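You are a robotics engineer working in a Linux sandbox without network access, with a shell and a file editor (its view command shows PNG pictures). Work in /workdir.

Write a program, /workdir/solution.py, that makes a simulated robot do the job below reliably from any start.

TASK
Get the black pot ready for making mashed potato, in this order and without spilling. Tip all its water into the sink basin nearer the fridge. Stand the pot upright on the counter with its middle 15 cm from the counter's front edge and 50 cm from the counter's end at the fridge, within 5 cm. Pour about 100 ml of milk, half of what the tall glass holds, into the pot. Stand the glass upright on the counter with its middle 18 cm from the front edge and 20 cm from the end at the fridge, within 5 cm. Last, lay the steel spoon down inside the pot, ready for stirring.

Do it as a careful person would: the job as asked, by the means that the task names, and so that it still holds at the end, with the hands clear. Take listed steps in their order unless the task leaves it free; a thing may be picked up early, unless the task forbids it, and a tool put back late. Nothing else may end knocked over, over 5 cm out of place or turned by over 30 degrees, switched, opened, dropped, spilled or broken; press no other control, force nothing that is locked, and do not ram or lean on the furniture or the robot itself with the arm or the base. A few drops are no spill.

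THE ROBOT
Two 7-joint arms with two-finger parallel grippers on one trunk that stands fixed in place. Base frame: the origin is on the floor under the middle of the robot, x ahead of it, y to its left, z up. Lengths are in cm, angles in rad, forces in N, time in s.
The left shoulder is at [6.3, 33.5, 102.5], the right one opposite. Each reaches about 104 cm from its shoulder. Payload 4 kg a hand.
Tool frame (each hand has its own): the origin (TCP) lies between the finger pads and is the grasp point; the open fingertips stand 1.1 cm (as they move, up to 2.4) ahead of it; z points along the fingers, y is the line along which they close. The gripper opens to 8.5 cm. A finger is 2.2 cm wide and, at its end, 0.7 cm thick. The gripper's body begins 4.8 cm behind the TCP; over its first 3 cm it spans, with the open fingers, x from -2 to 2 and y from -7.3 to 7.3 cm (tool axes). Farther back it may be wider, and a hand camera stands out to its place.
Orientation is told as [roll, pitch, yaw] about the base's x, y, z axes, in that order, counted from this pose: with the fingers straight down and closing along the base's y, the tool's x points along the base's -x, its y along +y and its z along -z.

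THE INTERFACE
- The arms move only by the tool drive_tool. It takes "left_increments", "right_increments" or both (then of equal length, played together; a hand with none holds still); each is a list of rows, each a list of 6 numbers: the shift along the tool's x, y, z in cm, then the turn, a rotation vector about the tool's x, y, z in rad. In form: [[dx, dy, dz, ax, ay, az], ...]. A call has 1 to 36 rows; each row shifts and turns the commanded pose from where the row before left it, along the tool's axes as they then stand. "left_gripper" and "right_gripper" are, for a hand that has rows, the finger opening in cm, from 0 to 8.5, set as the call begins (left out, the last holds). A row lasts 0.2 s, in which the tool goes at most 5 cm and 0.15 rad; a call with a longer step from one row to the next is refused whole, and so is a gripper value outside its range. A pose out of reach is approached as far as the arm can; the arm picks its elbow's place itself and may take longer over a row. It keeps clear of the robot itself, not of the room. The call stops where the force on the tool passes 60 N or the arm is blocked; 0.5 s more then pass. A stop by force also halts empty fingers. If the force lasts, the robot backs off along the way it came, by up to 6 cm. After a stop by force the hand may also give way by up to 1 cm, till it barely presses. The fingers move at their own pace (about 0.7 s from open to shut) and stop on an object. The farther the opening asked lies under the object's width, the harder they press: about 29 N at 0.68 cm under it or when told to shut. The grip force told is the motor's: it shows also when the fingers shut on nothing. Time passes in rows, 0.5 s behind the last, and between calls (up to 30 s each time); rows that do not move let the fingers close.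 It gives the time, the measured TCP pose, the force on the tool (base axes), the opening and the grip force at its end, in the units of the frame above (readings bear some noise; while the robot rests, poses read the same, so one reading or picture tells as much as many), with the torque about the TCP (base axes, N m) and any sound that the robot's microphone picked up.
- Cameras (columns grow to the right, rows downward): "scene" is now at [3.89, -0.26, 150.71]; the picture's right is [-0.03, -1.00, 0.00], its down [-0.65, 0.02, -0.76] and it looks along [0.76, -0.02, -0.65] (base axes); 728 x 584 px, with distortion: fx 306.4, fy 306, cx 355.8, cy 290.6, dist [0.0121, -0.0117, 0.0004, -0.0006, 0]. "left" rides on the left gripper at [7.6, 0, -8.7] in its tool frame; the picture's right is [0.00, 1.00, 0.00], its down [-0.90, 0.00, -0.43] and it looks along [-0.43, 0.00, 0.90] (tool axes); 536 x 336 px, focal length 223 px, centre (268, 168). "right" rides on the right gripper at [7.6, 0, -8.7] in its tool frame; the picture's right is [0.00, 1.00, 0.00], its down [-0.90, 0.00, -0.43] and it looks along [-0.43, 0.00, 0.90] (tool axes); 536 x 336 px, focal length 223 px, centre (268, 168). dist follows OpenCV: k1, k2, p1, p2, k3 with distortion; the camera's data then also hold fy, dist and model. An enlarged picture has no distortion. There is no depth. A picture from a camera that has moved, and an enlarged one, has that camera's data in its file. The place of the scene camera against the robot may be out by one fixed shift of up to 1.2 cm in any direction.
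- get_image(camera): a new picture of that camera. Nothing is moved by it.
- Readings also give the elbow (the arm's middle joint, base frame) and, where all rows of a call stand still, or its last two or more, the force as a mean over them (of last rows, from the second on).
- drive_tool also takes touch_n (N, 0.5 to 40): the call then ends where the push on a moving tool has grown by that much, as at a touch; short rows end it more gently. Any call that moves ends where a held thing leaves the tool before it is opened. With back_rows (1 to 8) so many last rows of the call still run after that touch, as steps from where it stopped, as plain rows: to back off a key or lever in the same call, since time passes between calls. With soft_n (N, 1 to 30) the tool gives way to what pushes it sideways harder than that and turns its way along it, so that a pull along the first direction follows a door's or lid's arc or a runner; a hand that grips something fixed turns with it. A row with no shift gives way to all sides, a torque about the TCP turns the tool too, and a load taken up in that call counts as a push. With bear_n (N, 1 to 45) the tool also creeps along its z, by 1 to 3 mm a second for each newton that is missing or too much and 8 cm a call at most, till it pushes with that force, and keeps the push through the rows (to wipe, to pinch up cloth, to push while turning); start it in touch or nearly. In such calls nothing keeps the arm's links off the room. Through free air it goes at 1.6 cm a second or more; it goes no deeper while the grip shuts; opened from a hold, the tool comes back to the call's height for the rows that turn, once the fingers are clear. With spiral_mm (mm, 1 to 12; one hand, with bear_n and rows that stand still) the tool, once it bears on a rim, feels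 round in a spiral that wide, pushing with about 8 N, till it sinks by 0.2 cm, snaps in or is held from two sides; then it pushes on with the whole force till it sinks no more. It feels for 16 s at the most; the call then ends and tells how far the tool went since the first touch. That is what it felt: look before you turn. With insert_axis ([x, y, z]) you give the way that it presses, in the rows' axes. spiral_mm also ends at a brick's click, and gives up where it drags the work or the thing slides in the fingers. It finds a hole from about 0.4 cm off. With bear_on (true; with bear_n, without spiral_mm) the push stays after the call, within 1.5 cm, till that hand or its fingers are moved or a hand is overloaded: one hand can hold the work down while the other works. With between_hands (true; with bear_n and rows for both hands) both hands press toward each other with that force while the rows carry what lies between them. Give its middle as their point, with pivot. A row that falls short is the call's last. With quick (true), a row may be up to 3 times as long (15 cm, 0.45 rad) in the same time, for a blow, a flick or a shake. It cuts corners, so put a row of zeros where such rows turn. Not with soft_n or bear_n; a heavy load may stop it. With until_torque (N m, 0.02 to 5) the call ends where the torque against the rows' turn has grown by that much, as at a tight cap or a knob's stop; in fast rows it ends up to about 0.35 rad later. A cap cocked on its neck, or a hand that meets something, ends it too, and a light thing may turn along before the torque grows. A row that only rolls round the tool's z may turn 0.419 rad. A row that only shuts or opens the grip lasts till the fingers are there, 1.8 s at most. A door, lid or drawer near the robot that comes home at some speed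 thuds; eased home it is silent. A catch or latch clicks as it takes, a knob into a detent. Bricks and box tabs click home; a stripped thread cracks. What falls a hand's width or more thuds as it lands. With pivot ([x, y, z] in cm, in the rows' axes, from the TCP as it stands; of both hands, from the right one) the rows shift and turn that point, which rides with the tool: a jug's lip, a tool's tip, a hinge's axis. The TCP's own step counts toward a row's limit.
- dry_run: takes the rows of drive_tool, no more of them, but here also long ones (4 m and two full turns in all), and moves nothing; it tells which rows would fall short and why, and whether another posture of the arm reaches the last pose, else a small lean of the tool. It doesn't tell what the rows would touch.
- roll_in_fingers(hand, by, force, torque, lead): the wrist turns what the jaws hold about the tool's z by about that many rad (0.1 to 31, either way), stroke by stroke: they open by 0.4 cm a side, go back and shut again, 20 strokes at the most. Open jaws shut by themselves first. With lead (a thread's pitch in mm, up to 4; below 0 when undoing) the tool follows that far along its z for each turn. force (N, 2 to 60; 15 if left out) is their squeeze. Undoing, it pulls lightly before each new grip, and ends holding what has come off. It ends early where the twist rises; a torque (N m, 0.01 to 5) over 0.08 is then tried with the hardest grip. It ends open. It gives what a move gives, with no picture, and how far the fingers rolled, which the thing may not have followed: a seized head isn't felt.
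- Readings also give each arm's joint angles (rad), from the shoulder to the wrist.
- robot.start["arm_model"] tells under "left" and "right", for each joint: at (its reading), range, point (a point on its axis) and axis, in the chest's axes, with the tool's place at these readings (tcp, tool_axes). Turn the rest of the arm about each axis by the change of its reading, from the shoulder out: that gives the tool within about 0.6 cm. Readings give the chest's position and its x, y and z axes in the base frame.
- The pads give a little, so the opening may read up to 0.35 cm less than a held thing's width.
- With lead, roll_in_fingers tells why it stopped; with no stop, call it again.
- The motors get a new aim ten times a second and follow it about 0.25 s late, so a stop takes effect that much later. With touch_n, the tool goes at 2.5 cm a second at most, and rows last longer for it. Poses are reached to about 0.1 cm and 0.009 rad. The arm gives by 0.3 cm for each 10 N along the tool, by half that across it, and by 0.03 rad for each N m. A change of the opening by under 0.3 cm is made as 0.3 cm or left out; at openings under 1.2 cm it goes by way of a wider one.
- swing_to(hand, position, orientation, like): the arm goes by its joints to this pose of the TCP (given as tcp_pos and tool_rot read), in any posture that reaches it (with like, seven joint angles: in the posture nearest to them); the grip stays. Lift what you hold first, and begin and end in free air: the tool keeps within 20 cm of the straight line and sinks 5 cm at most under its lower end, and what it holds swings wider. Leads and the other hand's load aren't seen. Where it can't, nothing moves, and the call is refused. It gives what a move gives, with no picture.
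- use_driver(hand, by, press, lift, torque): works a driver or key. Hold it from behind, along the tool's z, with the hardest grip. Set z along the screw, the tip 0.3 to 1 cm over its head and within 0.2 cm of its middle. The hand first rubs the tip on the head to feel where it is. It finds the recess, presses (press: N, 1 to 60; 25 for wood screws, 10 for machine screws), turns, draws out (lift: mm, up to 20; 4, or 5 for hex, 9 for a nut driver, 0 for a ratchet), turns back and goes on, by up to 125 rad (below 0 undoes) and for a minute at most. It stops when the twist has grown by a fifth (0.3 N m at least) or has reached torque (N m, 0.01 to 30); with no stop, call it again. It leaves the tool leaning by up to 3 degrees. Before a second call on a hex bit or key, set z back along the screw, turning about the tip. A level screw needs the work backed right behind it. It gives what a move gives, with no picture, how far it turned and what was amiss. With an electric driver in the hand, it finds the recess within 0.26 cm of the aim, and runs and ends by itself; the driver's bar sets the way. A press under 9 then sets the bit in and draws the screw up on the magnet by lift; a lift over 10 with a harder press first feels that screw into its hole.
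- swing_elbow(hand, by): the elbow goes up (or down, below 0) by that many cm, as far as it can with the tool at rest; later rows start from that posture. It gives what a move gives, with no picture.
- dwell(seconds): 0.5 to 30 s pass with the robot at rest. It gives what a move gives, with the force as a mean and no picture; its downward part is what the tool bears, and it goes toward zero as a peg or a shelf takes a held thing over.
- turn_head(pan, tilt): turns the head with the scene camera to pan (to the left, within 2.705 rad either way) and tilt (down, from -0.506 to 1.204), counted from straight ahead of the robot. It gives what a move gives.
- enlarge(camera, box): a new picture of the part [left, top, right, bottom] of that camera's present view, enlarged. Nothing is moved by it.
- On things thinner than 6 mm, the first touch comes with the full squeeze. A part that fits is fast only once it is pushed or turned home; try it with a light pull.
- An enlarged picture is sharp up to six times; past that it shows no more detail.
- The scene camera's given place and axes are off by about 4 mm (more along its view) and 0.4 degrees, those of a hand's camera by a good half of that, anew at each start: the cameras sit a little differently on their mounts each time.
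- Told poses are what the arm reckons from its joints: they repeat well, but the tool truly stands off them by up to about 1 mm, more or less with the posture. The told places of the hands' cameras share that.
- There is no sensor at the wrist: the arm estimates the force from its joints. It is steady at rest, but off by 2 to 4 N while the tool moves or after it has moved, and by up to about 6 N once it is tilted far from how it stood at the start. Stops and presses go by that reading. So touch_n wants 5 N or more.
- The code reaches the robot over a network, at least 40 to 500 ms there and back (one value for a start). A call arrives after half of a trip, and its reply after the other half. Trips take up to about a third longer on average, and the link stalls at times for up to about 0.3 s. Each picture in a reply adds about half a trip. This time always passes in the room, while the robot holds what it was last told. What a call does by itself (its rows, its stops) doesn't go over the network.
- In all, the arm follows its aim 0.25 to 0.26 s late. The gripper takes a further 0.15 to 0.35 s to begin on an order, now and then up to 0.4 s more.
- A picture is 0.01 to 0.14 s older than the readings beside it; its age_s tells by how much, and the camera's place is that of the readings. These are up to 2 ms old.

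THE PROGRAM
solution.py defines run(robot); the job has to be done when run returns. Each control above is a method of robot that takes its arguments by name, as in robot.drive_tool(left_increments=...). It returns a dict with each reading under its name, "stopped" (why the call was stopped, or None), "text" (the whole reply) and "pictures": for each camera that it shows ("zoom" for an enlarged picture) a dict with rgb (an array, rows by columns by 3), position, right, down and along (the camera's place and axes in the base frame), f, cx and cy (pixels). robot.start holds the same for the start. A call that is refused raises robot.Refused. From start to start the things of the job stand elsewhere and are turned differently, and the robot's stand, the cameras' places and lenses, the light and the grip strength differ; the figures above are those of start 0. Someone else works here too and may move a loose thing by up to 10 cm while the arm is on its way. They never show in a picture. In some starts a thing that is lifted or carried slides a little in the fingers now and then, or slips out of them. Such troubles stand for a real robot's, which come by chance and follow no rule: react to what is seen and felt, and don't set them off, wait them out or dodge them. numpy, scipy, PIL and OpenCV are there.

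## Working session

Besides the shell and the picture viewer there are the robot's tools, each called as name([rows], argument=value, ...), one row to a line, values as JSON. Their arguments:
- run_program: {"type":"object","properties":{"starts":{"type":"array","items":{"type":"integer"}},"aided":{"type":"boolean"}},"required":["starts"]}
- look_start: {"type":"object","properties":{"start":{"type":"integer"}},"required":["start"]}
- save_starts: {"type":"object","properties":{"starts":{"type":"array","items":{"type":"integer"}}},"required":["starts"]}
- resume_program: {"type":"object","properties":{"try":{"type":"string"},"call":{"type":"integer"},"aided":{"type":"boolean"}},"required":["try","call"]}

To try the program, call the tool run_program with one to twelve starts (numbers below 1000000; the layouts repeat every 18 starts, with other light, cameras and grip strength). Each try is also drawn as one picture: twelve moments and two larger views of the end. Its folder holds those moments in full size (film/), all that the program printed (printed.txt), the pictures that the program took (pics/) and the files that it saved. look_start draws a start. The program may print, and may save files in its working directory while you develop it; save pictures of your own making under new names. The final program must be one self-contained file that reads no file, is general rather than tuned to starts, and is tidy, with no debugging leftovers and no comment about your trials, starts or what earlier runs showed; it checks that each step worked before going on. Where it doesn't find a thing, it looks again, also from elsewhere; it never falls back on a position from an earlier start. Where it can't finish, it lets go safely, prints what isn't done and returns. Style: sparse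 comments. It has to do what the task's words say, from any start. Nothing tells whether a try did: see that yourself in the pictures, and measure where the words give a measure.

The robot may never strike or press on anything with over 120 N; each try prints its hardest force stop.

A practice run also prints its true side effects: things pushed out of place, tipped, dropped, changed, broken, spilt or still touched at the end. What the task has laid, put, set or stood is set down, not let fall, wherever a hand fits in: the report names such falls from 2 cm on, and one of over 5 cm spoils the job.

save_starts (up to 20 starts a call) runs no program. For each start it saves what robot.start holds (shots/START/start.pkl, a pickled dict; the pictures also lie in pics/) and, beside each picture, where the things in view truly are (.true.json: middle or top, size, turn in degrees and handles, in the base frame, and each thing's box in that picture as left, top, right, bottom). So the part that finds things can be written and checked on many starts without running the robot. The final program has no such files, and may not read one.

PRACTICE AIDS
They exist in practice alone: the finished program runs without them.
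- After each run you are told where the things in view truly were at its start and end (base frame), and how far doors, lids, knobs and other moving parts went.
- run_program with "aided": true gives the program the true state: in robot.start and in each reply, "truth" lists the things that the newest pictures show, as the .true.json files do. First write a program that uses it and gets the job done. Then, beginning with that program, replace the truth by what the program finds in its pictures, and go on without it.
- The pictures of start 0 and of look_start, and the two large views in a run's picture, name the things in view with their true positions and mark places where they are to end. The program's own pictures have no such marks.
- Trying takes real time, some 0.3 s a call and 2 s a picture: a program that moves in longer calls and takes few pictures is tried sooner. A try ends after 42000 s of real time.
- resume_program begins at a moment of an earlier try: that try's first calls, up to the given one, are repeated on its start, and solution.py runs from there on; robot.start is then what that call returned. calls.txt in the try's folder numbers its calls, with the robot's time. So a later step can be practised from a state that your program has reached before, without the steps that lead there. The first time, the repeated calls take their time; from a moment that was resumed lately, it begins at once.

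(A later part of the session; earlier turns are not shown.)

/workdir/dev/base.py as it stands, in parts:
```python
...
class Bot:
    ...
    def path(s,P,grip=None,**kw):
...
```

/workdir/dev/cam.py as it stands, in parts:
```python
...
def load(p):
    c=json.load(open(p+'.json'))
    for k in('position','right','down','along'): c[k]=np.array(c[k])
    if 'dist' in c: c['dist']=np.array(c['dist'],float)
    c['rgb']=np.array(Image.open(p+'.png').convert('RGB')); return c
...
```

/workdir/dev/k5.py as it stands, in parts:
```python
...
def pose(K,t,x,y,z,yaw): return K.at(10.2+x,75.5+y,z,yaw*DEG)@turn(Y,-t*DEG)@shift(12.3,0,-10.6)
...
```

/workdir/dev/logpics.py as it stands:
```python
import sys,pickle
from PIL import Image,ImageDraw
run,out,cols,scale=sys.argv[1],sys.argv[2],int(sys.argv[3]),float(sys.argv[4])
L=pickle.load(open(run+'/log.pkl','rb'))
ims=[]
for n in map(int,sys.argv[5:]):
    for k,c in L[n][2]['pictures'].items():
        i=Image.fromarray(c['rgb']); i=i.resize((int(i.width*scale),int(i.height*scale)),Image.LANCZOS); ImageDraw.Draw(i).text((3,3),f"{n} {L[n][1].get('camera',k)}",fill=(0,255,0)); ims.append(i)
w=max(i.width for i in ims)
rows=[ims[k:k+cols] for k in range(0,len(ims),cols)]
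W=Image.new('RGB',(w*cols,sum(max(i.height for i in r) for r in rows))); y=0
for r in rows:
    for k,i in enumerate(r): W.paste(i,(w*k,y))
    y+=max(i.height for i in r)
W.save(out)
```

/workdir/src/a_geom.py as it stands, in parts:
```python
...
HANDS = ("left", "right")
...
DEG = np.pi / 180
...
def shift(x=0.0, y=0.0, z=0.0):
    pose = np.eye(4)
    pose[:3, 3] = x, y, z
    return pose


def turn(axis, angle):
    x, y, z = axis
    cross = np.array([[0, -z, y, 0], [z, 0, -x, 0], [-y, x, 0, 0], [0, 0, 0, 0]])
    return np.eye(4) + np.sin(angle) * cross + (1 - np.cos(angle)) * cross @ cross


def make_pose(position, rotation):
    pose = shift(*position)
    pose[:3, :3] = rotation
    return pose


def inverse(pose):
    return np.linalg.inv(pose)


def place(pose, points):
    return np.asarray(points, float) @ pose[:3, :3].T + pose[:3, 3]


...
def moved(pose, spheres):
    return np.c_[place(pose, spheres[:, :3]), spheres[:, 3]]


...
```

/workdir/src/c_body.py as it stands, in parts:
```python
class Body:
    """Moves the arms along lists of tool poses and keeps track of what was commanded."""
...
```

View /tmp/m.png

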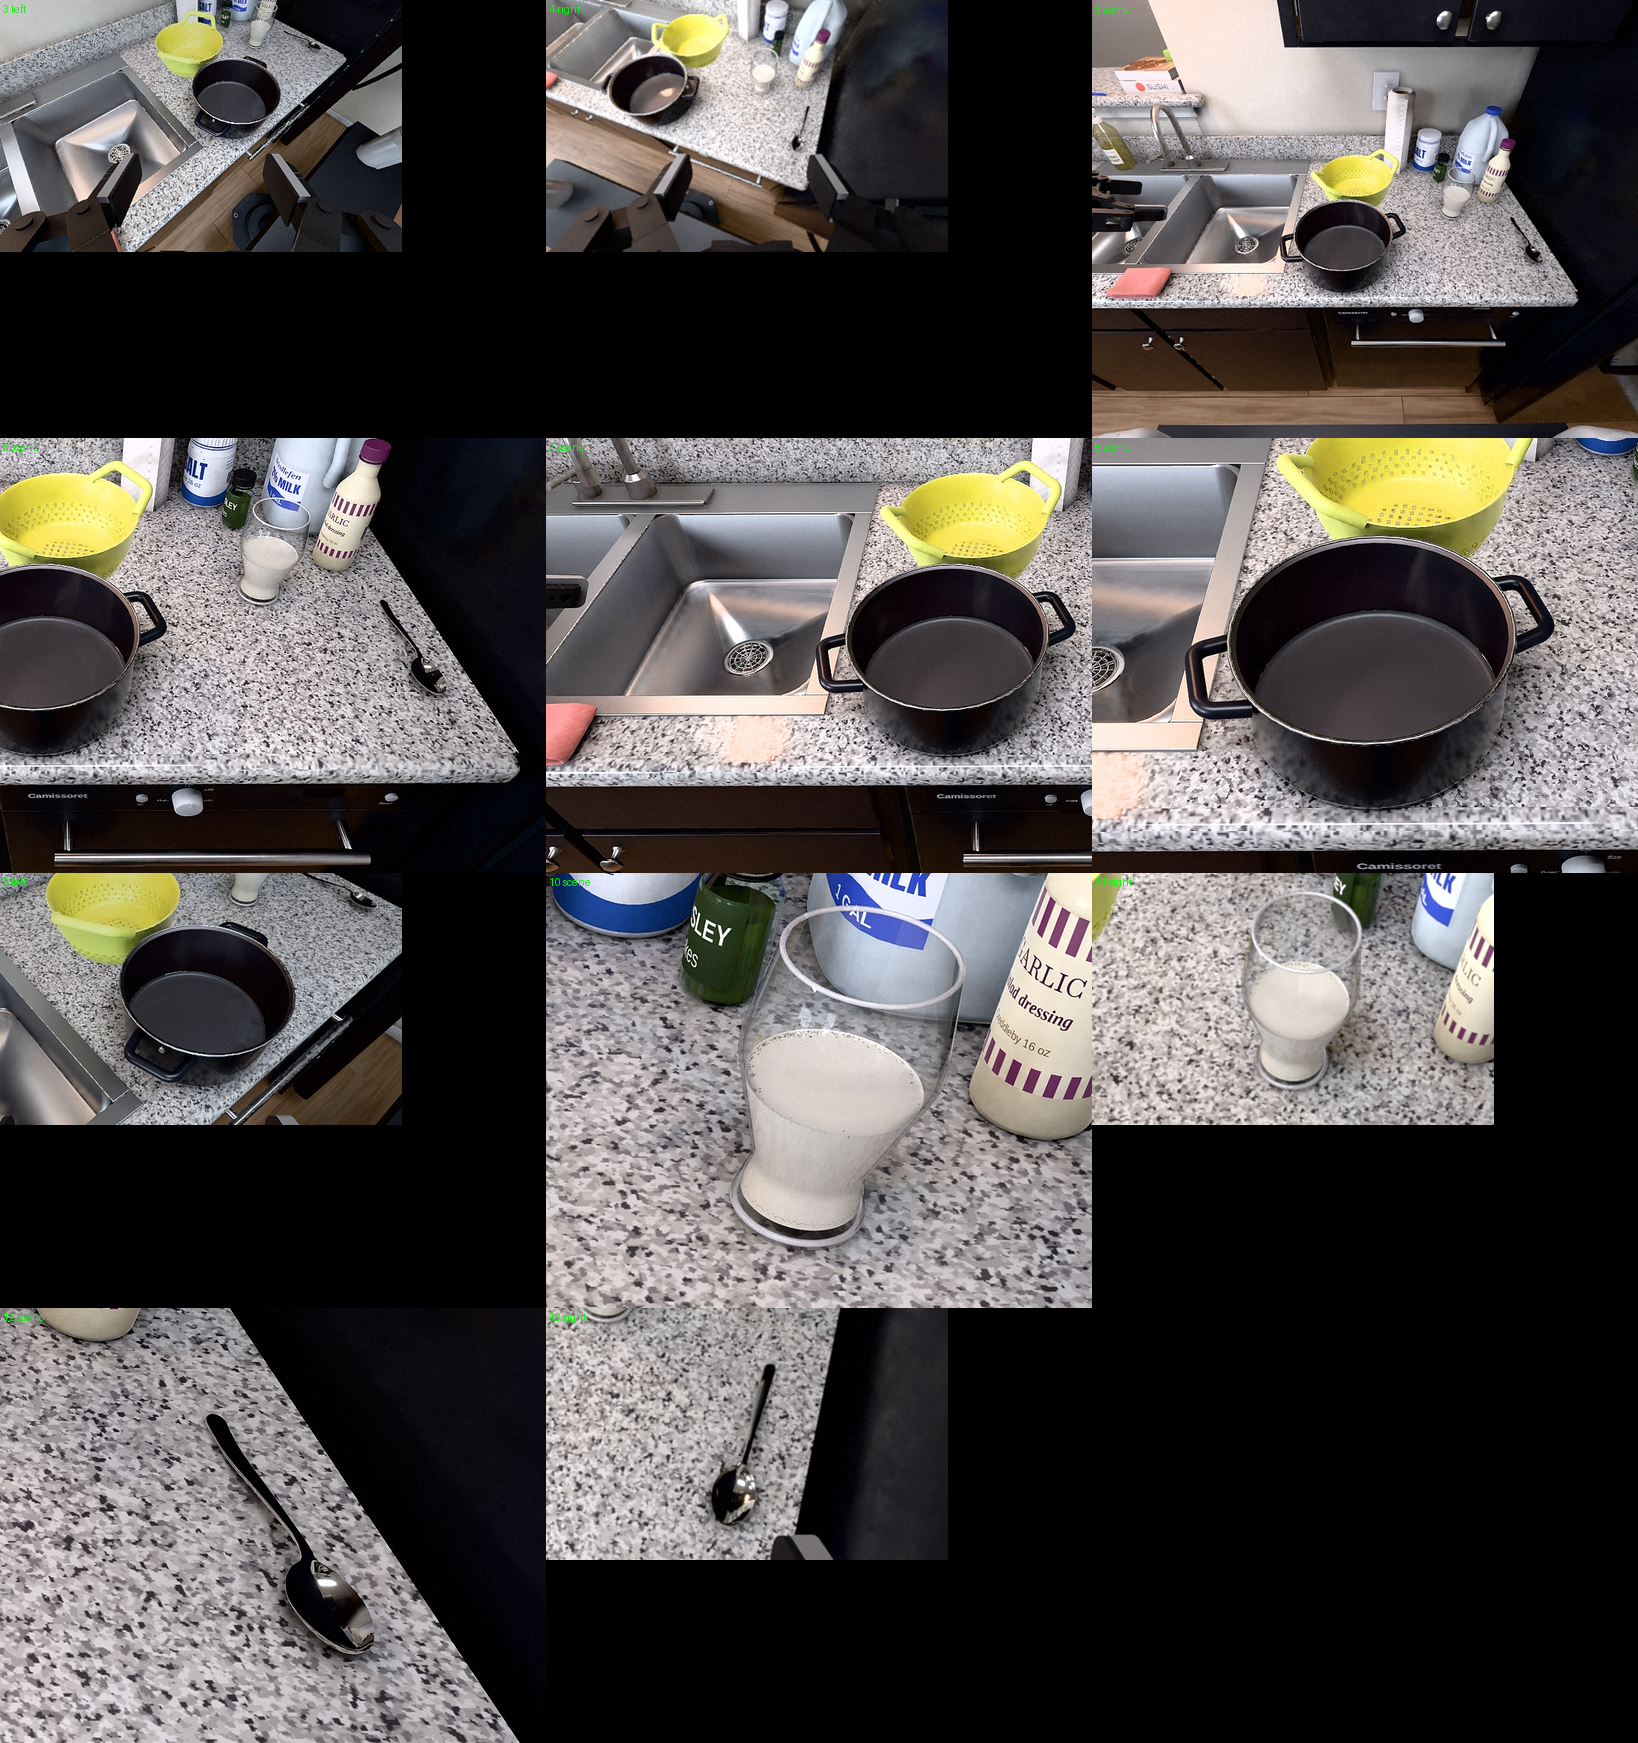

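```bash
cd /workdir && python dev/logpics.py runs/008_start13 /tmp/m.png 3 1 20 21 24 25 31 32 37 38 63 68 73 77 78 80 81
```

```text
(no output)
```

View /tmp/m.png

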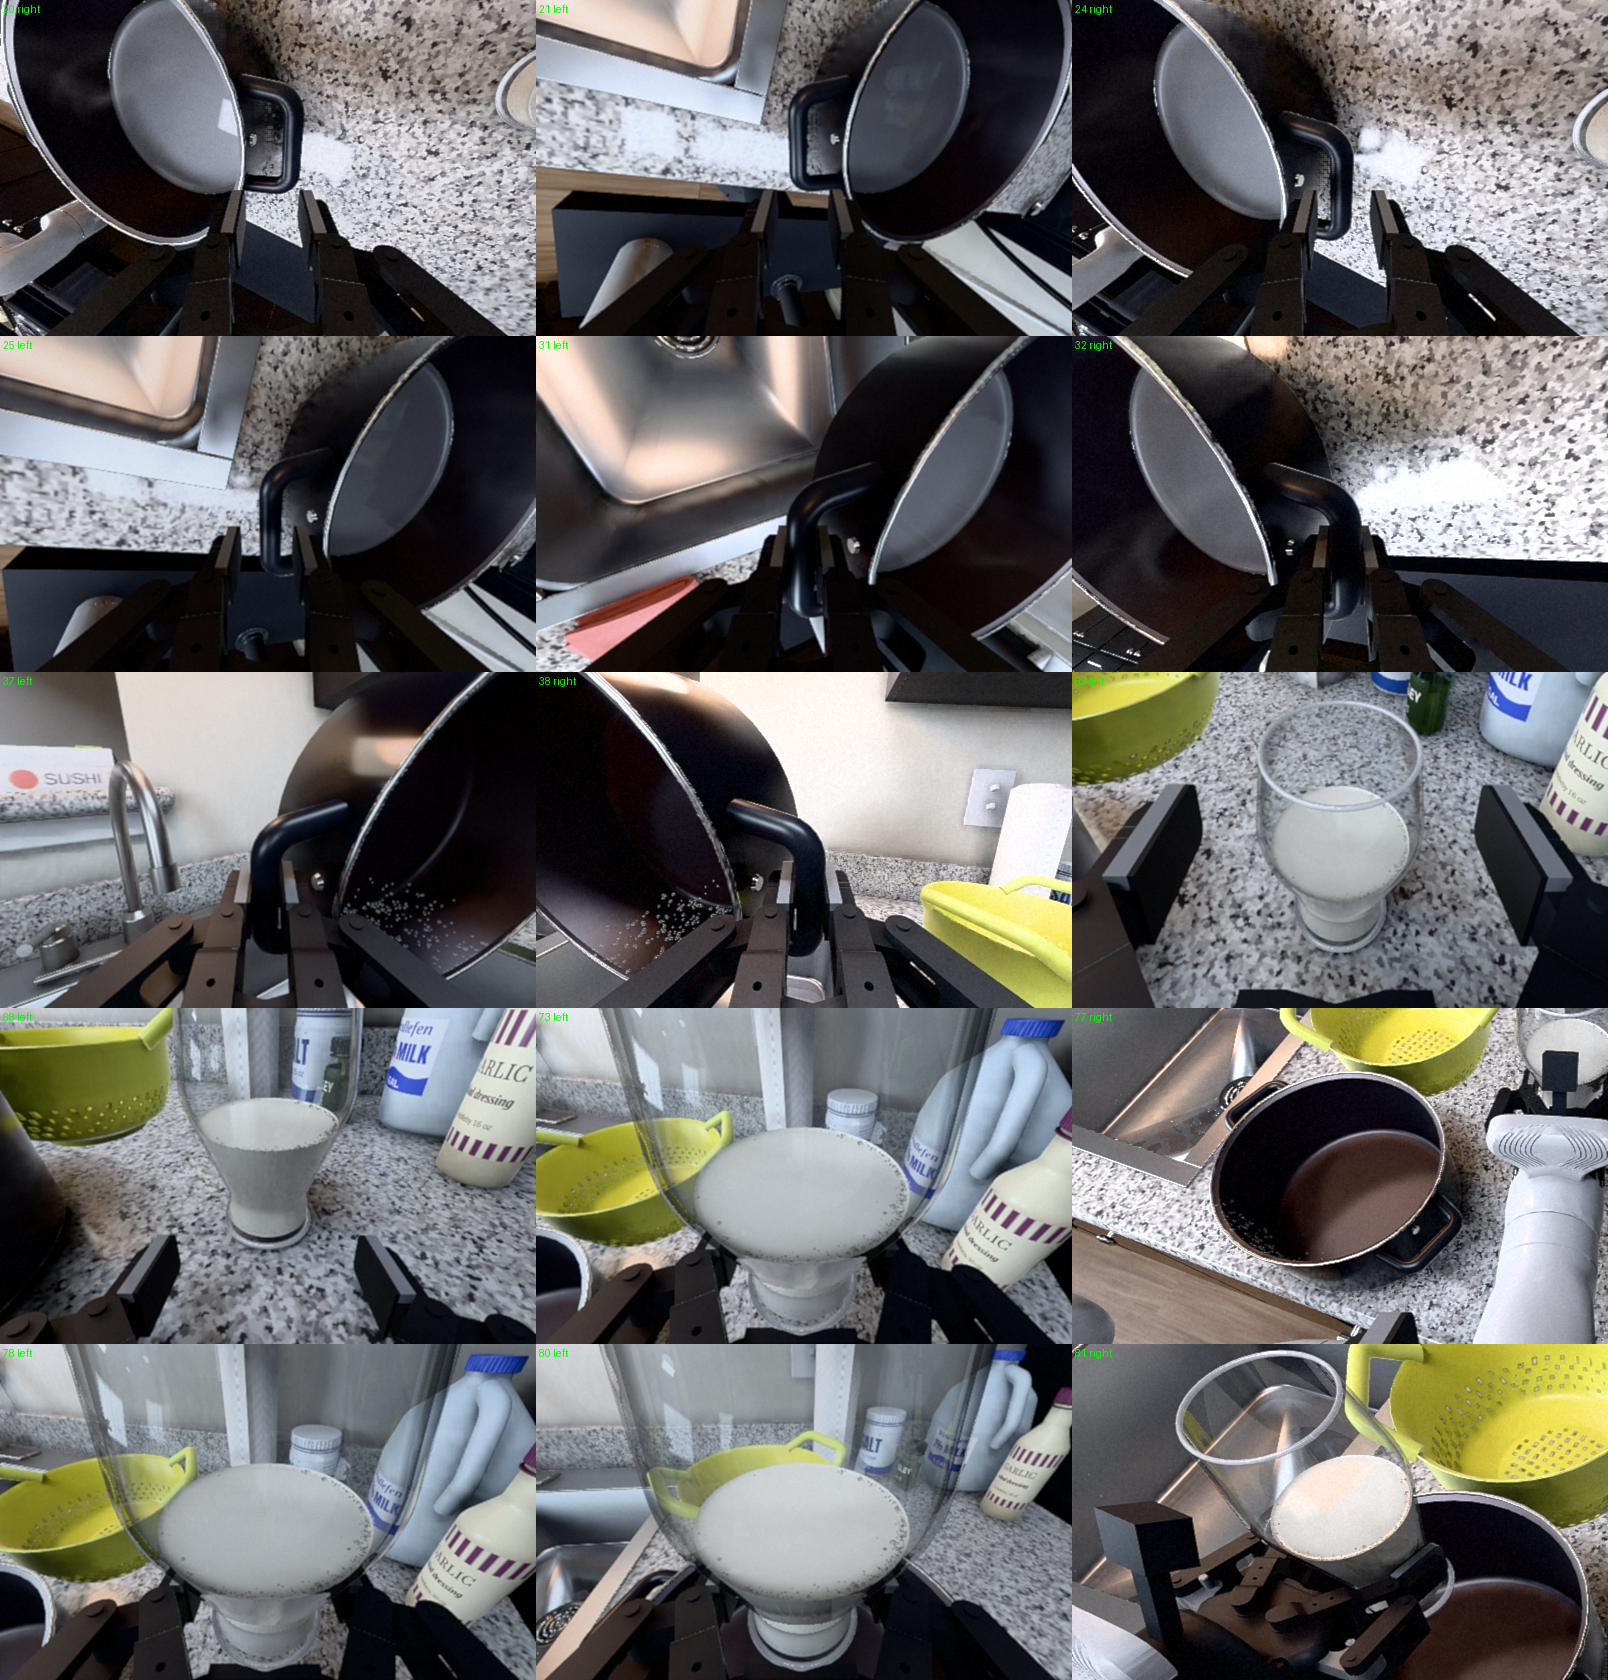

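```bash
cd /workdir && cat > /tmp/a.py <<'E'
import pickle,numpy as np,glob
np.set_printoptions(precision=3,suppress=True)
for s in range(18):
    d=pickle.load(open(f'shots/{s}/start.pkl','rb'))
    print(s,[(k,c['rgb'].shape[:2],round(c['f']),round(c['cx']),round(c['cy']),c.get('dist') and c['dist'][:2]) for k,c in d['pictures'].items()], d['head pan, tilt'])
L=pickle.load(open('runs/008_start13/log.pkl','rb'))
print([k for k in L[8][2]]); print({k:v for k,v in L[8][2]['pictures']['zoom'].items() if k!='rgb'}); print(L[1][2]['pictures'].keys(), L[2][2]['pictures'].keys()); print({k:v for k,v in L[5][2]['pictures']['scene'].items() if k!='rgb'})
print([(n,L[n][2].get('t')) for n in range(20)])
E
python /tmp/a.py
```

```text
Traceback (most recent call last):
  File "/tmp/a.py", line 5, in <module>
    print(s,[(k,c['rgb'].shape[:2],round(c['f']),round(c['cx']),round(c['cy']),c.get('dist') and c['dist'][:2]) for k,c in d['pictures'].items()], d['head pan, tilt'])
                                                                               ^^^^^^^^^^^^^^^^^^^^^^^^^^^^^^^
ValueError: The truth value of an array with more than one element is ambiguous. Use a.any() or a.all()
```

```bash
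cd /workdir && sed -i "s/c.get('dist') and c\['dist'\]\[:2\]/'dist' in c/" /tmp/a.py; python /tmp/a.py | cut -c1-700
```

```text
0 [('scene', (584, 728), 306, 356, 291, True), ('right', (336, 536), 223, 268, 168, False), ('left', (336, 536), 223, 268, 168, False)] [-0.028, 0.703]
1 [('scene', (584, 728), 388, 356, 291, True), ('right', (336, 536), 223, 268, 168, False), ('left', (336, 536), 223, 268, 168, False)] [0.003, 0.855]
2 [('scene', (584, 728), 319, 356, 291, True), ('right', (336, 536), 223, 268, 168, False), ('left', (336, 536), 223, 268, 168, False)] [0.0, 0.852]
3 [('scene', (584, 728), 391, 356, 291, True), ('right', (336, 536), 223, 268, 168, False), ('left', (336, 536), 223, 268, 168, False)] [0.058, 0.909]
4 [('scene', (584, 728), 315, 356, 291, True), ('right', (336, 536), 223, 268, 168, False), ('left', (336, 536), 223, 268, 168, False)] [-0.037, 0.803]
5 [('scene', (584, 728), 334, 356, 291, True), ('right', (336, 536), 223, 268, 168, False), ('left', (336, 536), 223, 268, 168, False)] [-0.026, 0.89]
6 [('scene', (584, 728), 380, 356, 291, True), ('right', (336, 536), 223, 268, 168, False), ('left', (336, 536), 223, 268, 168, False)] [-0.023, 0.812]
7 [('scene', (584, 728), 362, 356, 291, True), ('right', (336, 536), 223, 268, 168, False), ('left', (336, 536), 223, 268, 168, False)] [-0.005, 0.819]
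8 [('scene', (584, 728), 325, 356, 291, True), ('right', (336, 536), 223, 268, 168, False), ('left', (336, 536), 223, 268, 168, False)] [-0.038, 0.892]
9 [('scene', (584, 728), 365, 356, 291, True), ('right', (336, 536), 223, 268, 168, False), ('left', (336, 536), 223, 268, 168, False)] [-0.016, 0.831]
10 [('scene', (584, 728), 360, 356, 291, True), ('right', (336, 536), 223, 268, 168, False), ('left', (336, 536), 223, 268, 168, False)] [-0.003, 0.792]
11 [('scene', (584, 728), 302, 356, 291, True), ('right', (336, 536), 223, 268, 168, False), ('left', (336, 536), 223, 268, 168, False)] [-0.019, 0.969]
12 [('scene', (584, 728), 350, 356, 291, True), ('right', (336, 536), 223, 268, 168, False), ('left', (336, 536), 223, 268, 168, False)] [-0.012, 0.712]
13 [('scene', (584, 728), 360, 356, 291, True), ('right', (336, 536), 223, 268, 168, False), ('left', (336, 536), 223, 268, 168, False)] [-0.009, 0.969]
14 [('scene', (584, 728), 368, 356, 291, True), ('right', (336, 536), 223, 268, 168, False), ('left', (336, 536), 223, 268, 168, False)] [0.002, 0.733]
15 [('scene', (584, 728), 325, 356, 291, True), ('right', (336, 536), 223, 268, 168, False), ('left', (336, 536), 223, 268, 168, False)] [0.028, 0.97]
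16 [('scene', (584, 728), 340, 356, 291, True), ('right', (336, 536), 223, 268, 168, False), ('left', (336, 536), 223, 268, 168, False)] [-0.028, 0.735]
17 [('scene', (584, 728), 366, 356, 291, True), ('right', (336, 536), 223, 268, 168, False), ('left', (336, 536), 223, 268, 168, False)] [-0.047, 0.874]
['stopped', 'text', '2.81 times; it has an f, cx and cy of its own', 'truth', 'pictures']
{'position': array([  3.66,  -0.01, 150.26]), 'right': array([-0.001, -1.   ,  0.   ]), 'down': array([-0.682,  0.001, -0.731]), 'along': array([ 0.731, -0.001, -0.682]), 'f': 1010.8, 'cx': 434.5, 'cy': 150.7, 'age_s': 0.055}
dict_keys([]) dict_keys([])
{'position': array([  3.66,  -0.01, 150.26]), 'right': array([-0.001, -1.   ,  0.   ]), 'down': array([-0.682,  0.001, -0.731]), 'along': array([ 0.731, -0.001, -0.682]), 'f': 360.0, 'cx': 355.8, 'cy': 290.6, 'fy': 359.5, 'dist': array([ 0.012, -0.012,  0.   , -0.001,  0.   ]), 'model': 'radial', 'age_s': 0.042}
[(0, 0.0), (1, 1.4), (2, 6.5), (3, None), (4, None), (5, None), (6, None), (7, None), (8, None), (9, None), (10, None), (11, None), (12, None), (13, None), (14, None), (15, None), (16, None), (17, None), (18, 21.5), (19, None)]
```

```bash
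cd /workdir && cat > dev/data.py <<'E'
import pickle,glob,numpy as np,types,cv2
from PIL import Image,ImageDraw
np.set_printoptions(precision=2,suppress=True,linewidth=200)
def build(*parts):
    g={}
    for p in parts: exec(compile(open(f'/workdir/src/{p}.py').read(),p,'exec'),g)
    return g
G=build('a_geom','b_vision','c_body'); globals().update({k:v for k,v in G.items() if not k.startswith('__')})
NAMES={"pot":"black pot","glass":"tall glass","spoon":"spoon","counter":"sink counter","colander":"colander"}
class Log:
    def __init__(s,run):
        s.run=run; s.L=pickle.load(open(f'/workdir/runs/{run}/log.pkl','rb')); s.body=Body(types.SimpleNamespace(start=s.L[0][2]))
    def at(s,n):
        s.body.reading=next(d for _,_,d in s.L[n::-1] if 'left_tcp_pos' in d); return s.body
    def view(s,n):
        b=s.at(n); name,kw,d=s.L[n]
        v=View(kw['camera'],next(iter(d['pictures'].values())),np.vstack([b.spheres(h) for h in HANDS])); v.n=n; v.cam=kw['camera']; return v
    def views(s,*ns): return [s.view(n) for n in ns]
    def raw(s,name,n):
        return next(t for _,_,d in s.L[n::-1] for t in d.get('truth') or [] if t['name']==NAMES[name])
    def true(s,name,n):
        t=s.raw(name,n); c=t['centre']
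        if name=='counter': return shift(c[0]-33.0,c[1]-107.9,91.5)
        return shift(c[0],c[1],c[2]-t['size'][2]/2)@turn(Z,(t['yaw']+(180 if name in('pot','colander') else 0))*DEG)
    def groups(s):
        out=[[]]
        for n,(name,kw,d) in enumerate(s.L):
            if name in('get_image','enlarge'): out[-1].append(n)
            elif out[-1]: out.append([])
        return [g for g in out if g]
RUNS=[f'008_start{s}' for s in range(6,18)]
def mont(ims,cols,out='/tmp/m.png',scale=1,labels=None):
    ims=[Image.fromarray(np.clip(i,0,255).astype(np.uint8)).convert('RGB') for i in ims]
    ims=[i.resize((int(i.width*scale),int(i.height*scale)),Image.LANCZOS) for i in ims]
    for i,l in zip(ims,labels or []): ImageDraw.Draw(i).text((3,3),str(l),fill=(0,255,0))
    rows=[ims[k:k+cols] for k in range(0,len(ims),cols)]
    W=Image.new('RGB',(max(sum(i.width for i in r) for r in rows),sum(max(i.height for i in r) for r in rows))); y=0
    for r in rows:
        x=0
        for i in r: W.paste(i,(x,y)); x+=i.width
        y+=max(i.height for i in r)
    W.save(out)
def draw(v,points,img=None,col=(0,255,0)):
    img=v.rgb.astype(np.uint8).copy() if img is None else img
    for p,ok in zip(v.project(points),v.sees(points)):
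        if np.abs(p).max()<5000: cv2.circle(img,tuple((p*16).round().astype(int).tolist()),14,col if ok else (0,0,255),-1,cv2.LINE_AA,4)
    return img
E
cat > src/b_vision.py <<'E'


class View:
    """One picture, with its camera's geometry and the parts of the robot that may hide things."""

    def __init__(self, camera, picture, spheres):
        self.rgb = picture["rgb"].astype(np.float32)
        self.grey = self.rgb.mean(axis=2)
        self.white = max(np.percentile(self.grey, 88), 60)
        self.pose = make_pose(picture["position"], np.c_[picture["right"], picture["down"], picture["along"]])
        self.focal, self.centre = picture["f"], np.array([picture["cx"], picture["cy"]])
        self.size = np.array(self.grey.shape[::-1])
        self.error = 1.0 if camera == "scene" else 0.25
        spheres = moved(inverse(self.pose), spheres) + (0, 0, 0, 0.6)
        self.spheres = spheres[np.linalg.norm(spheres[:, :3], axis=1) > spheres[:, 3]]

    def local(self, points):
        return place(inverse(self.pose), points)

    def project(self, points):
        local = self.local(points)
        return self.centre + self.focal * local[..., :2] / np.maximum(local[..., 2:], 0.1)

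    def sees(self, points):
        local, pixels = self.local(points), self.project(points)
        length = np.linalg.norm(local, axis=-1, keepdims=True)
        along = local / length @ self.spheres[:, :3].T
        pierced = (self.spheres[:, :3] ** 2).sum(axis=1) - along ** 2 < self.spheres[:, 3] ** 2
        hidden = (pierced & (along > 0) & (along < length + 1)).any(axis=-1)
        return ((pixels > 2) & (pixels < self.size - 3)).all(axis=-1) & ~hidden

    def read(self, image, points):
        return cv2.remap(image, self.project(points).astype(np.float32), None, cv2.INTER_LINEAR,
                         borderMode=cv2.BORDER_REPLICATE)


def blur(image, sigma):
    return cv2.GaussianBlur(image, (0, 0), sigma)


def darkness(view):
    return 2 - 5 * view.grey / view.white


def yellowness(view):
    return 8 * (view.rgb[..., :2].min(axis=2) - view.rgb[..., 2]) / view.white - 1.5


def smoothness(view):
    grain = blur(np.abs(blur(view.grey, 0.8) - blur(view.grey, 2.5)), 2) / (blur(view.grey, 3) + 20)
    return 2 - 5 * grain / np.median(grain[view.grey > 0.5 * view.white])


def milkiness(view):
    red, _, blue = cv2.split(blur(view.rgb, 1.5) / view.white)
    return np.minimum.reduce([smoothness(view), -darkness(view), -yellowness(view)])
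E
cat > /tmp/a.py <<'E'
import sys; sys.path.insert(0,'dev')
from data import *
ims=[]
for r in RUNS[::2]:
    l=Log(r)
    for n in (4,6):
        v=l.view(n); f=lambda i:cv2.resize(i,(268,190),interpolation=cv2.INTER_AREA)
        ims+=[f(v.rgb)]+[f(127+127*np.clip(e(v),-1,1)) for e in (darkness,milkiness)]
mont(ims,6)
E
python /tmp/a.py
```

```text
(no output)
```

View /tmp/m.png

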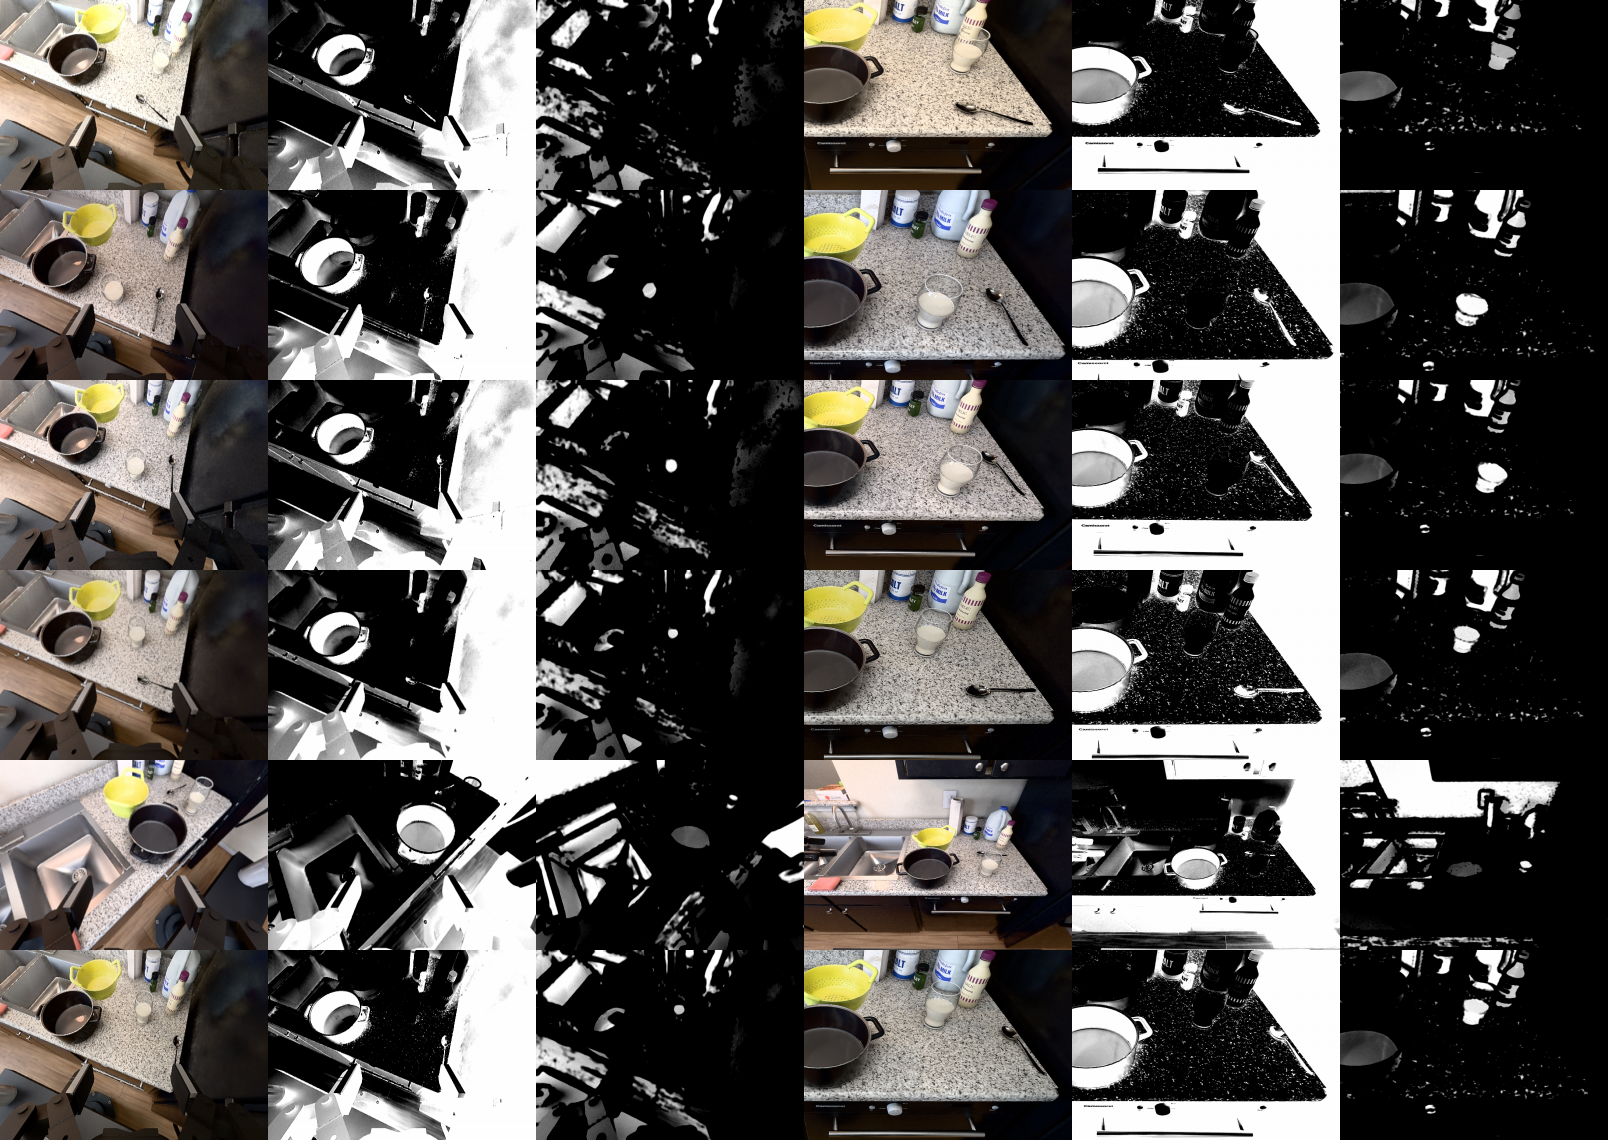

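```bash
cd /workdir && cat > /tmp/a.py <<'E'
import sys; sys.path.insert(0,'dev')
from data import *
ims=[];lab=[]
for s,n in ((7,112),(8,112),(12,112),(12,12),(9,12),(9,13),(13,112),(10,12)):
    l=Log(f'008_start{s}'); v=l.view(n); P=l.true('spoon',n)
    x,y=np.meshgrid(np.arange(-11,11,1/32),np.arange(3.5,-3.5,-1/32))
    im=v.read(v.rgb,place(P,np.dstack([x,y,x*0+1.0]))).astype(np.uint8).copy()
    for gx in range(-10,11):
        for gy in range(-3,4): cv2.circle(im,(int((gx+11)*32),int((3.5-gy)*32)),2 if gx%5==0 else 1,(255,0,0),-1)
    ims.append(im); lab.append(f"{s} {n} {place(inverse(P),v.pose[:3,3])}")
mont(ims,2,labels=lab); print(lab)
E
python /tmp/a.py
```

```text
['7 112 [-2.63  0.18 28.13]', '8 112 [ 2.54  0.33 29.41]', '12 112 [-6.37  4.12 28.14]', '12 12 [44.83 39.65 58.77]', '9 12 [ 55.44 -44.16  58.75]', '9 13 [28.67 -7.71 52.6 ]', '13 112 [-3.24  1.18 28.29]', '10 12 [-42.1   58.79  58.78]']
```

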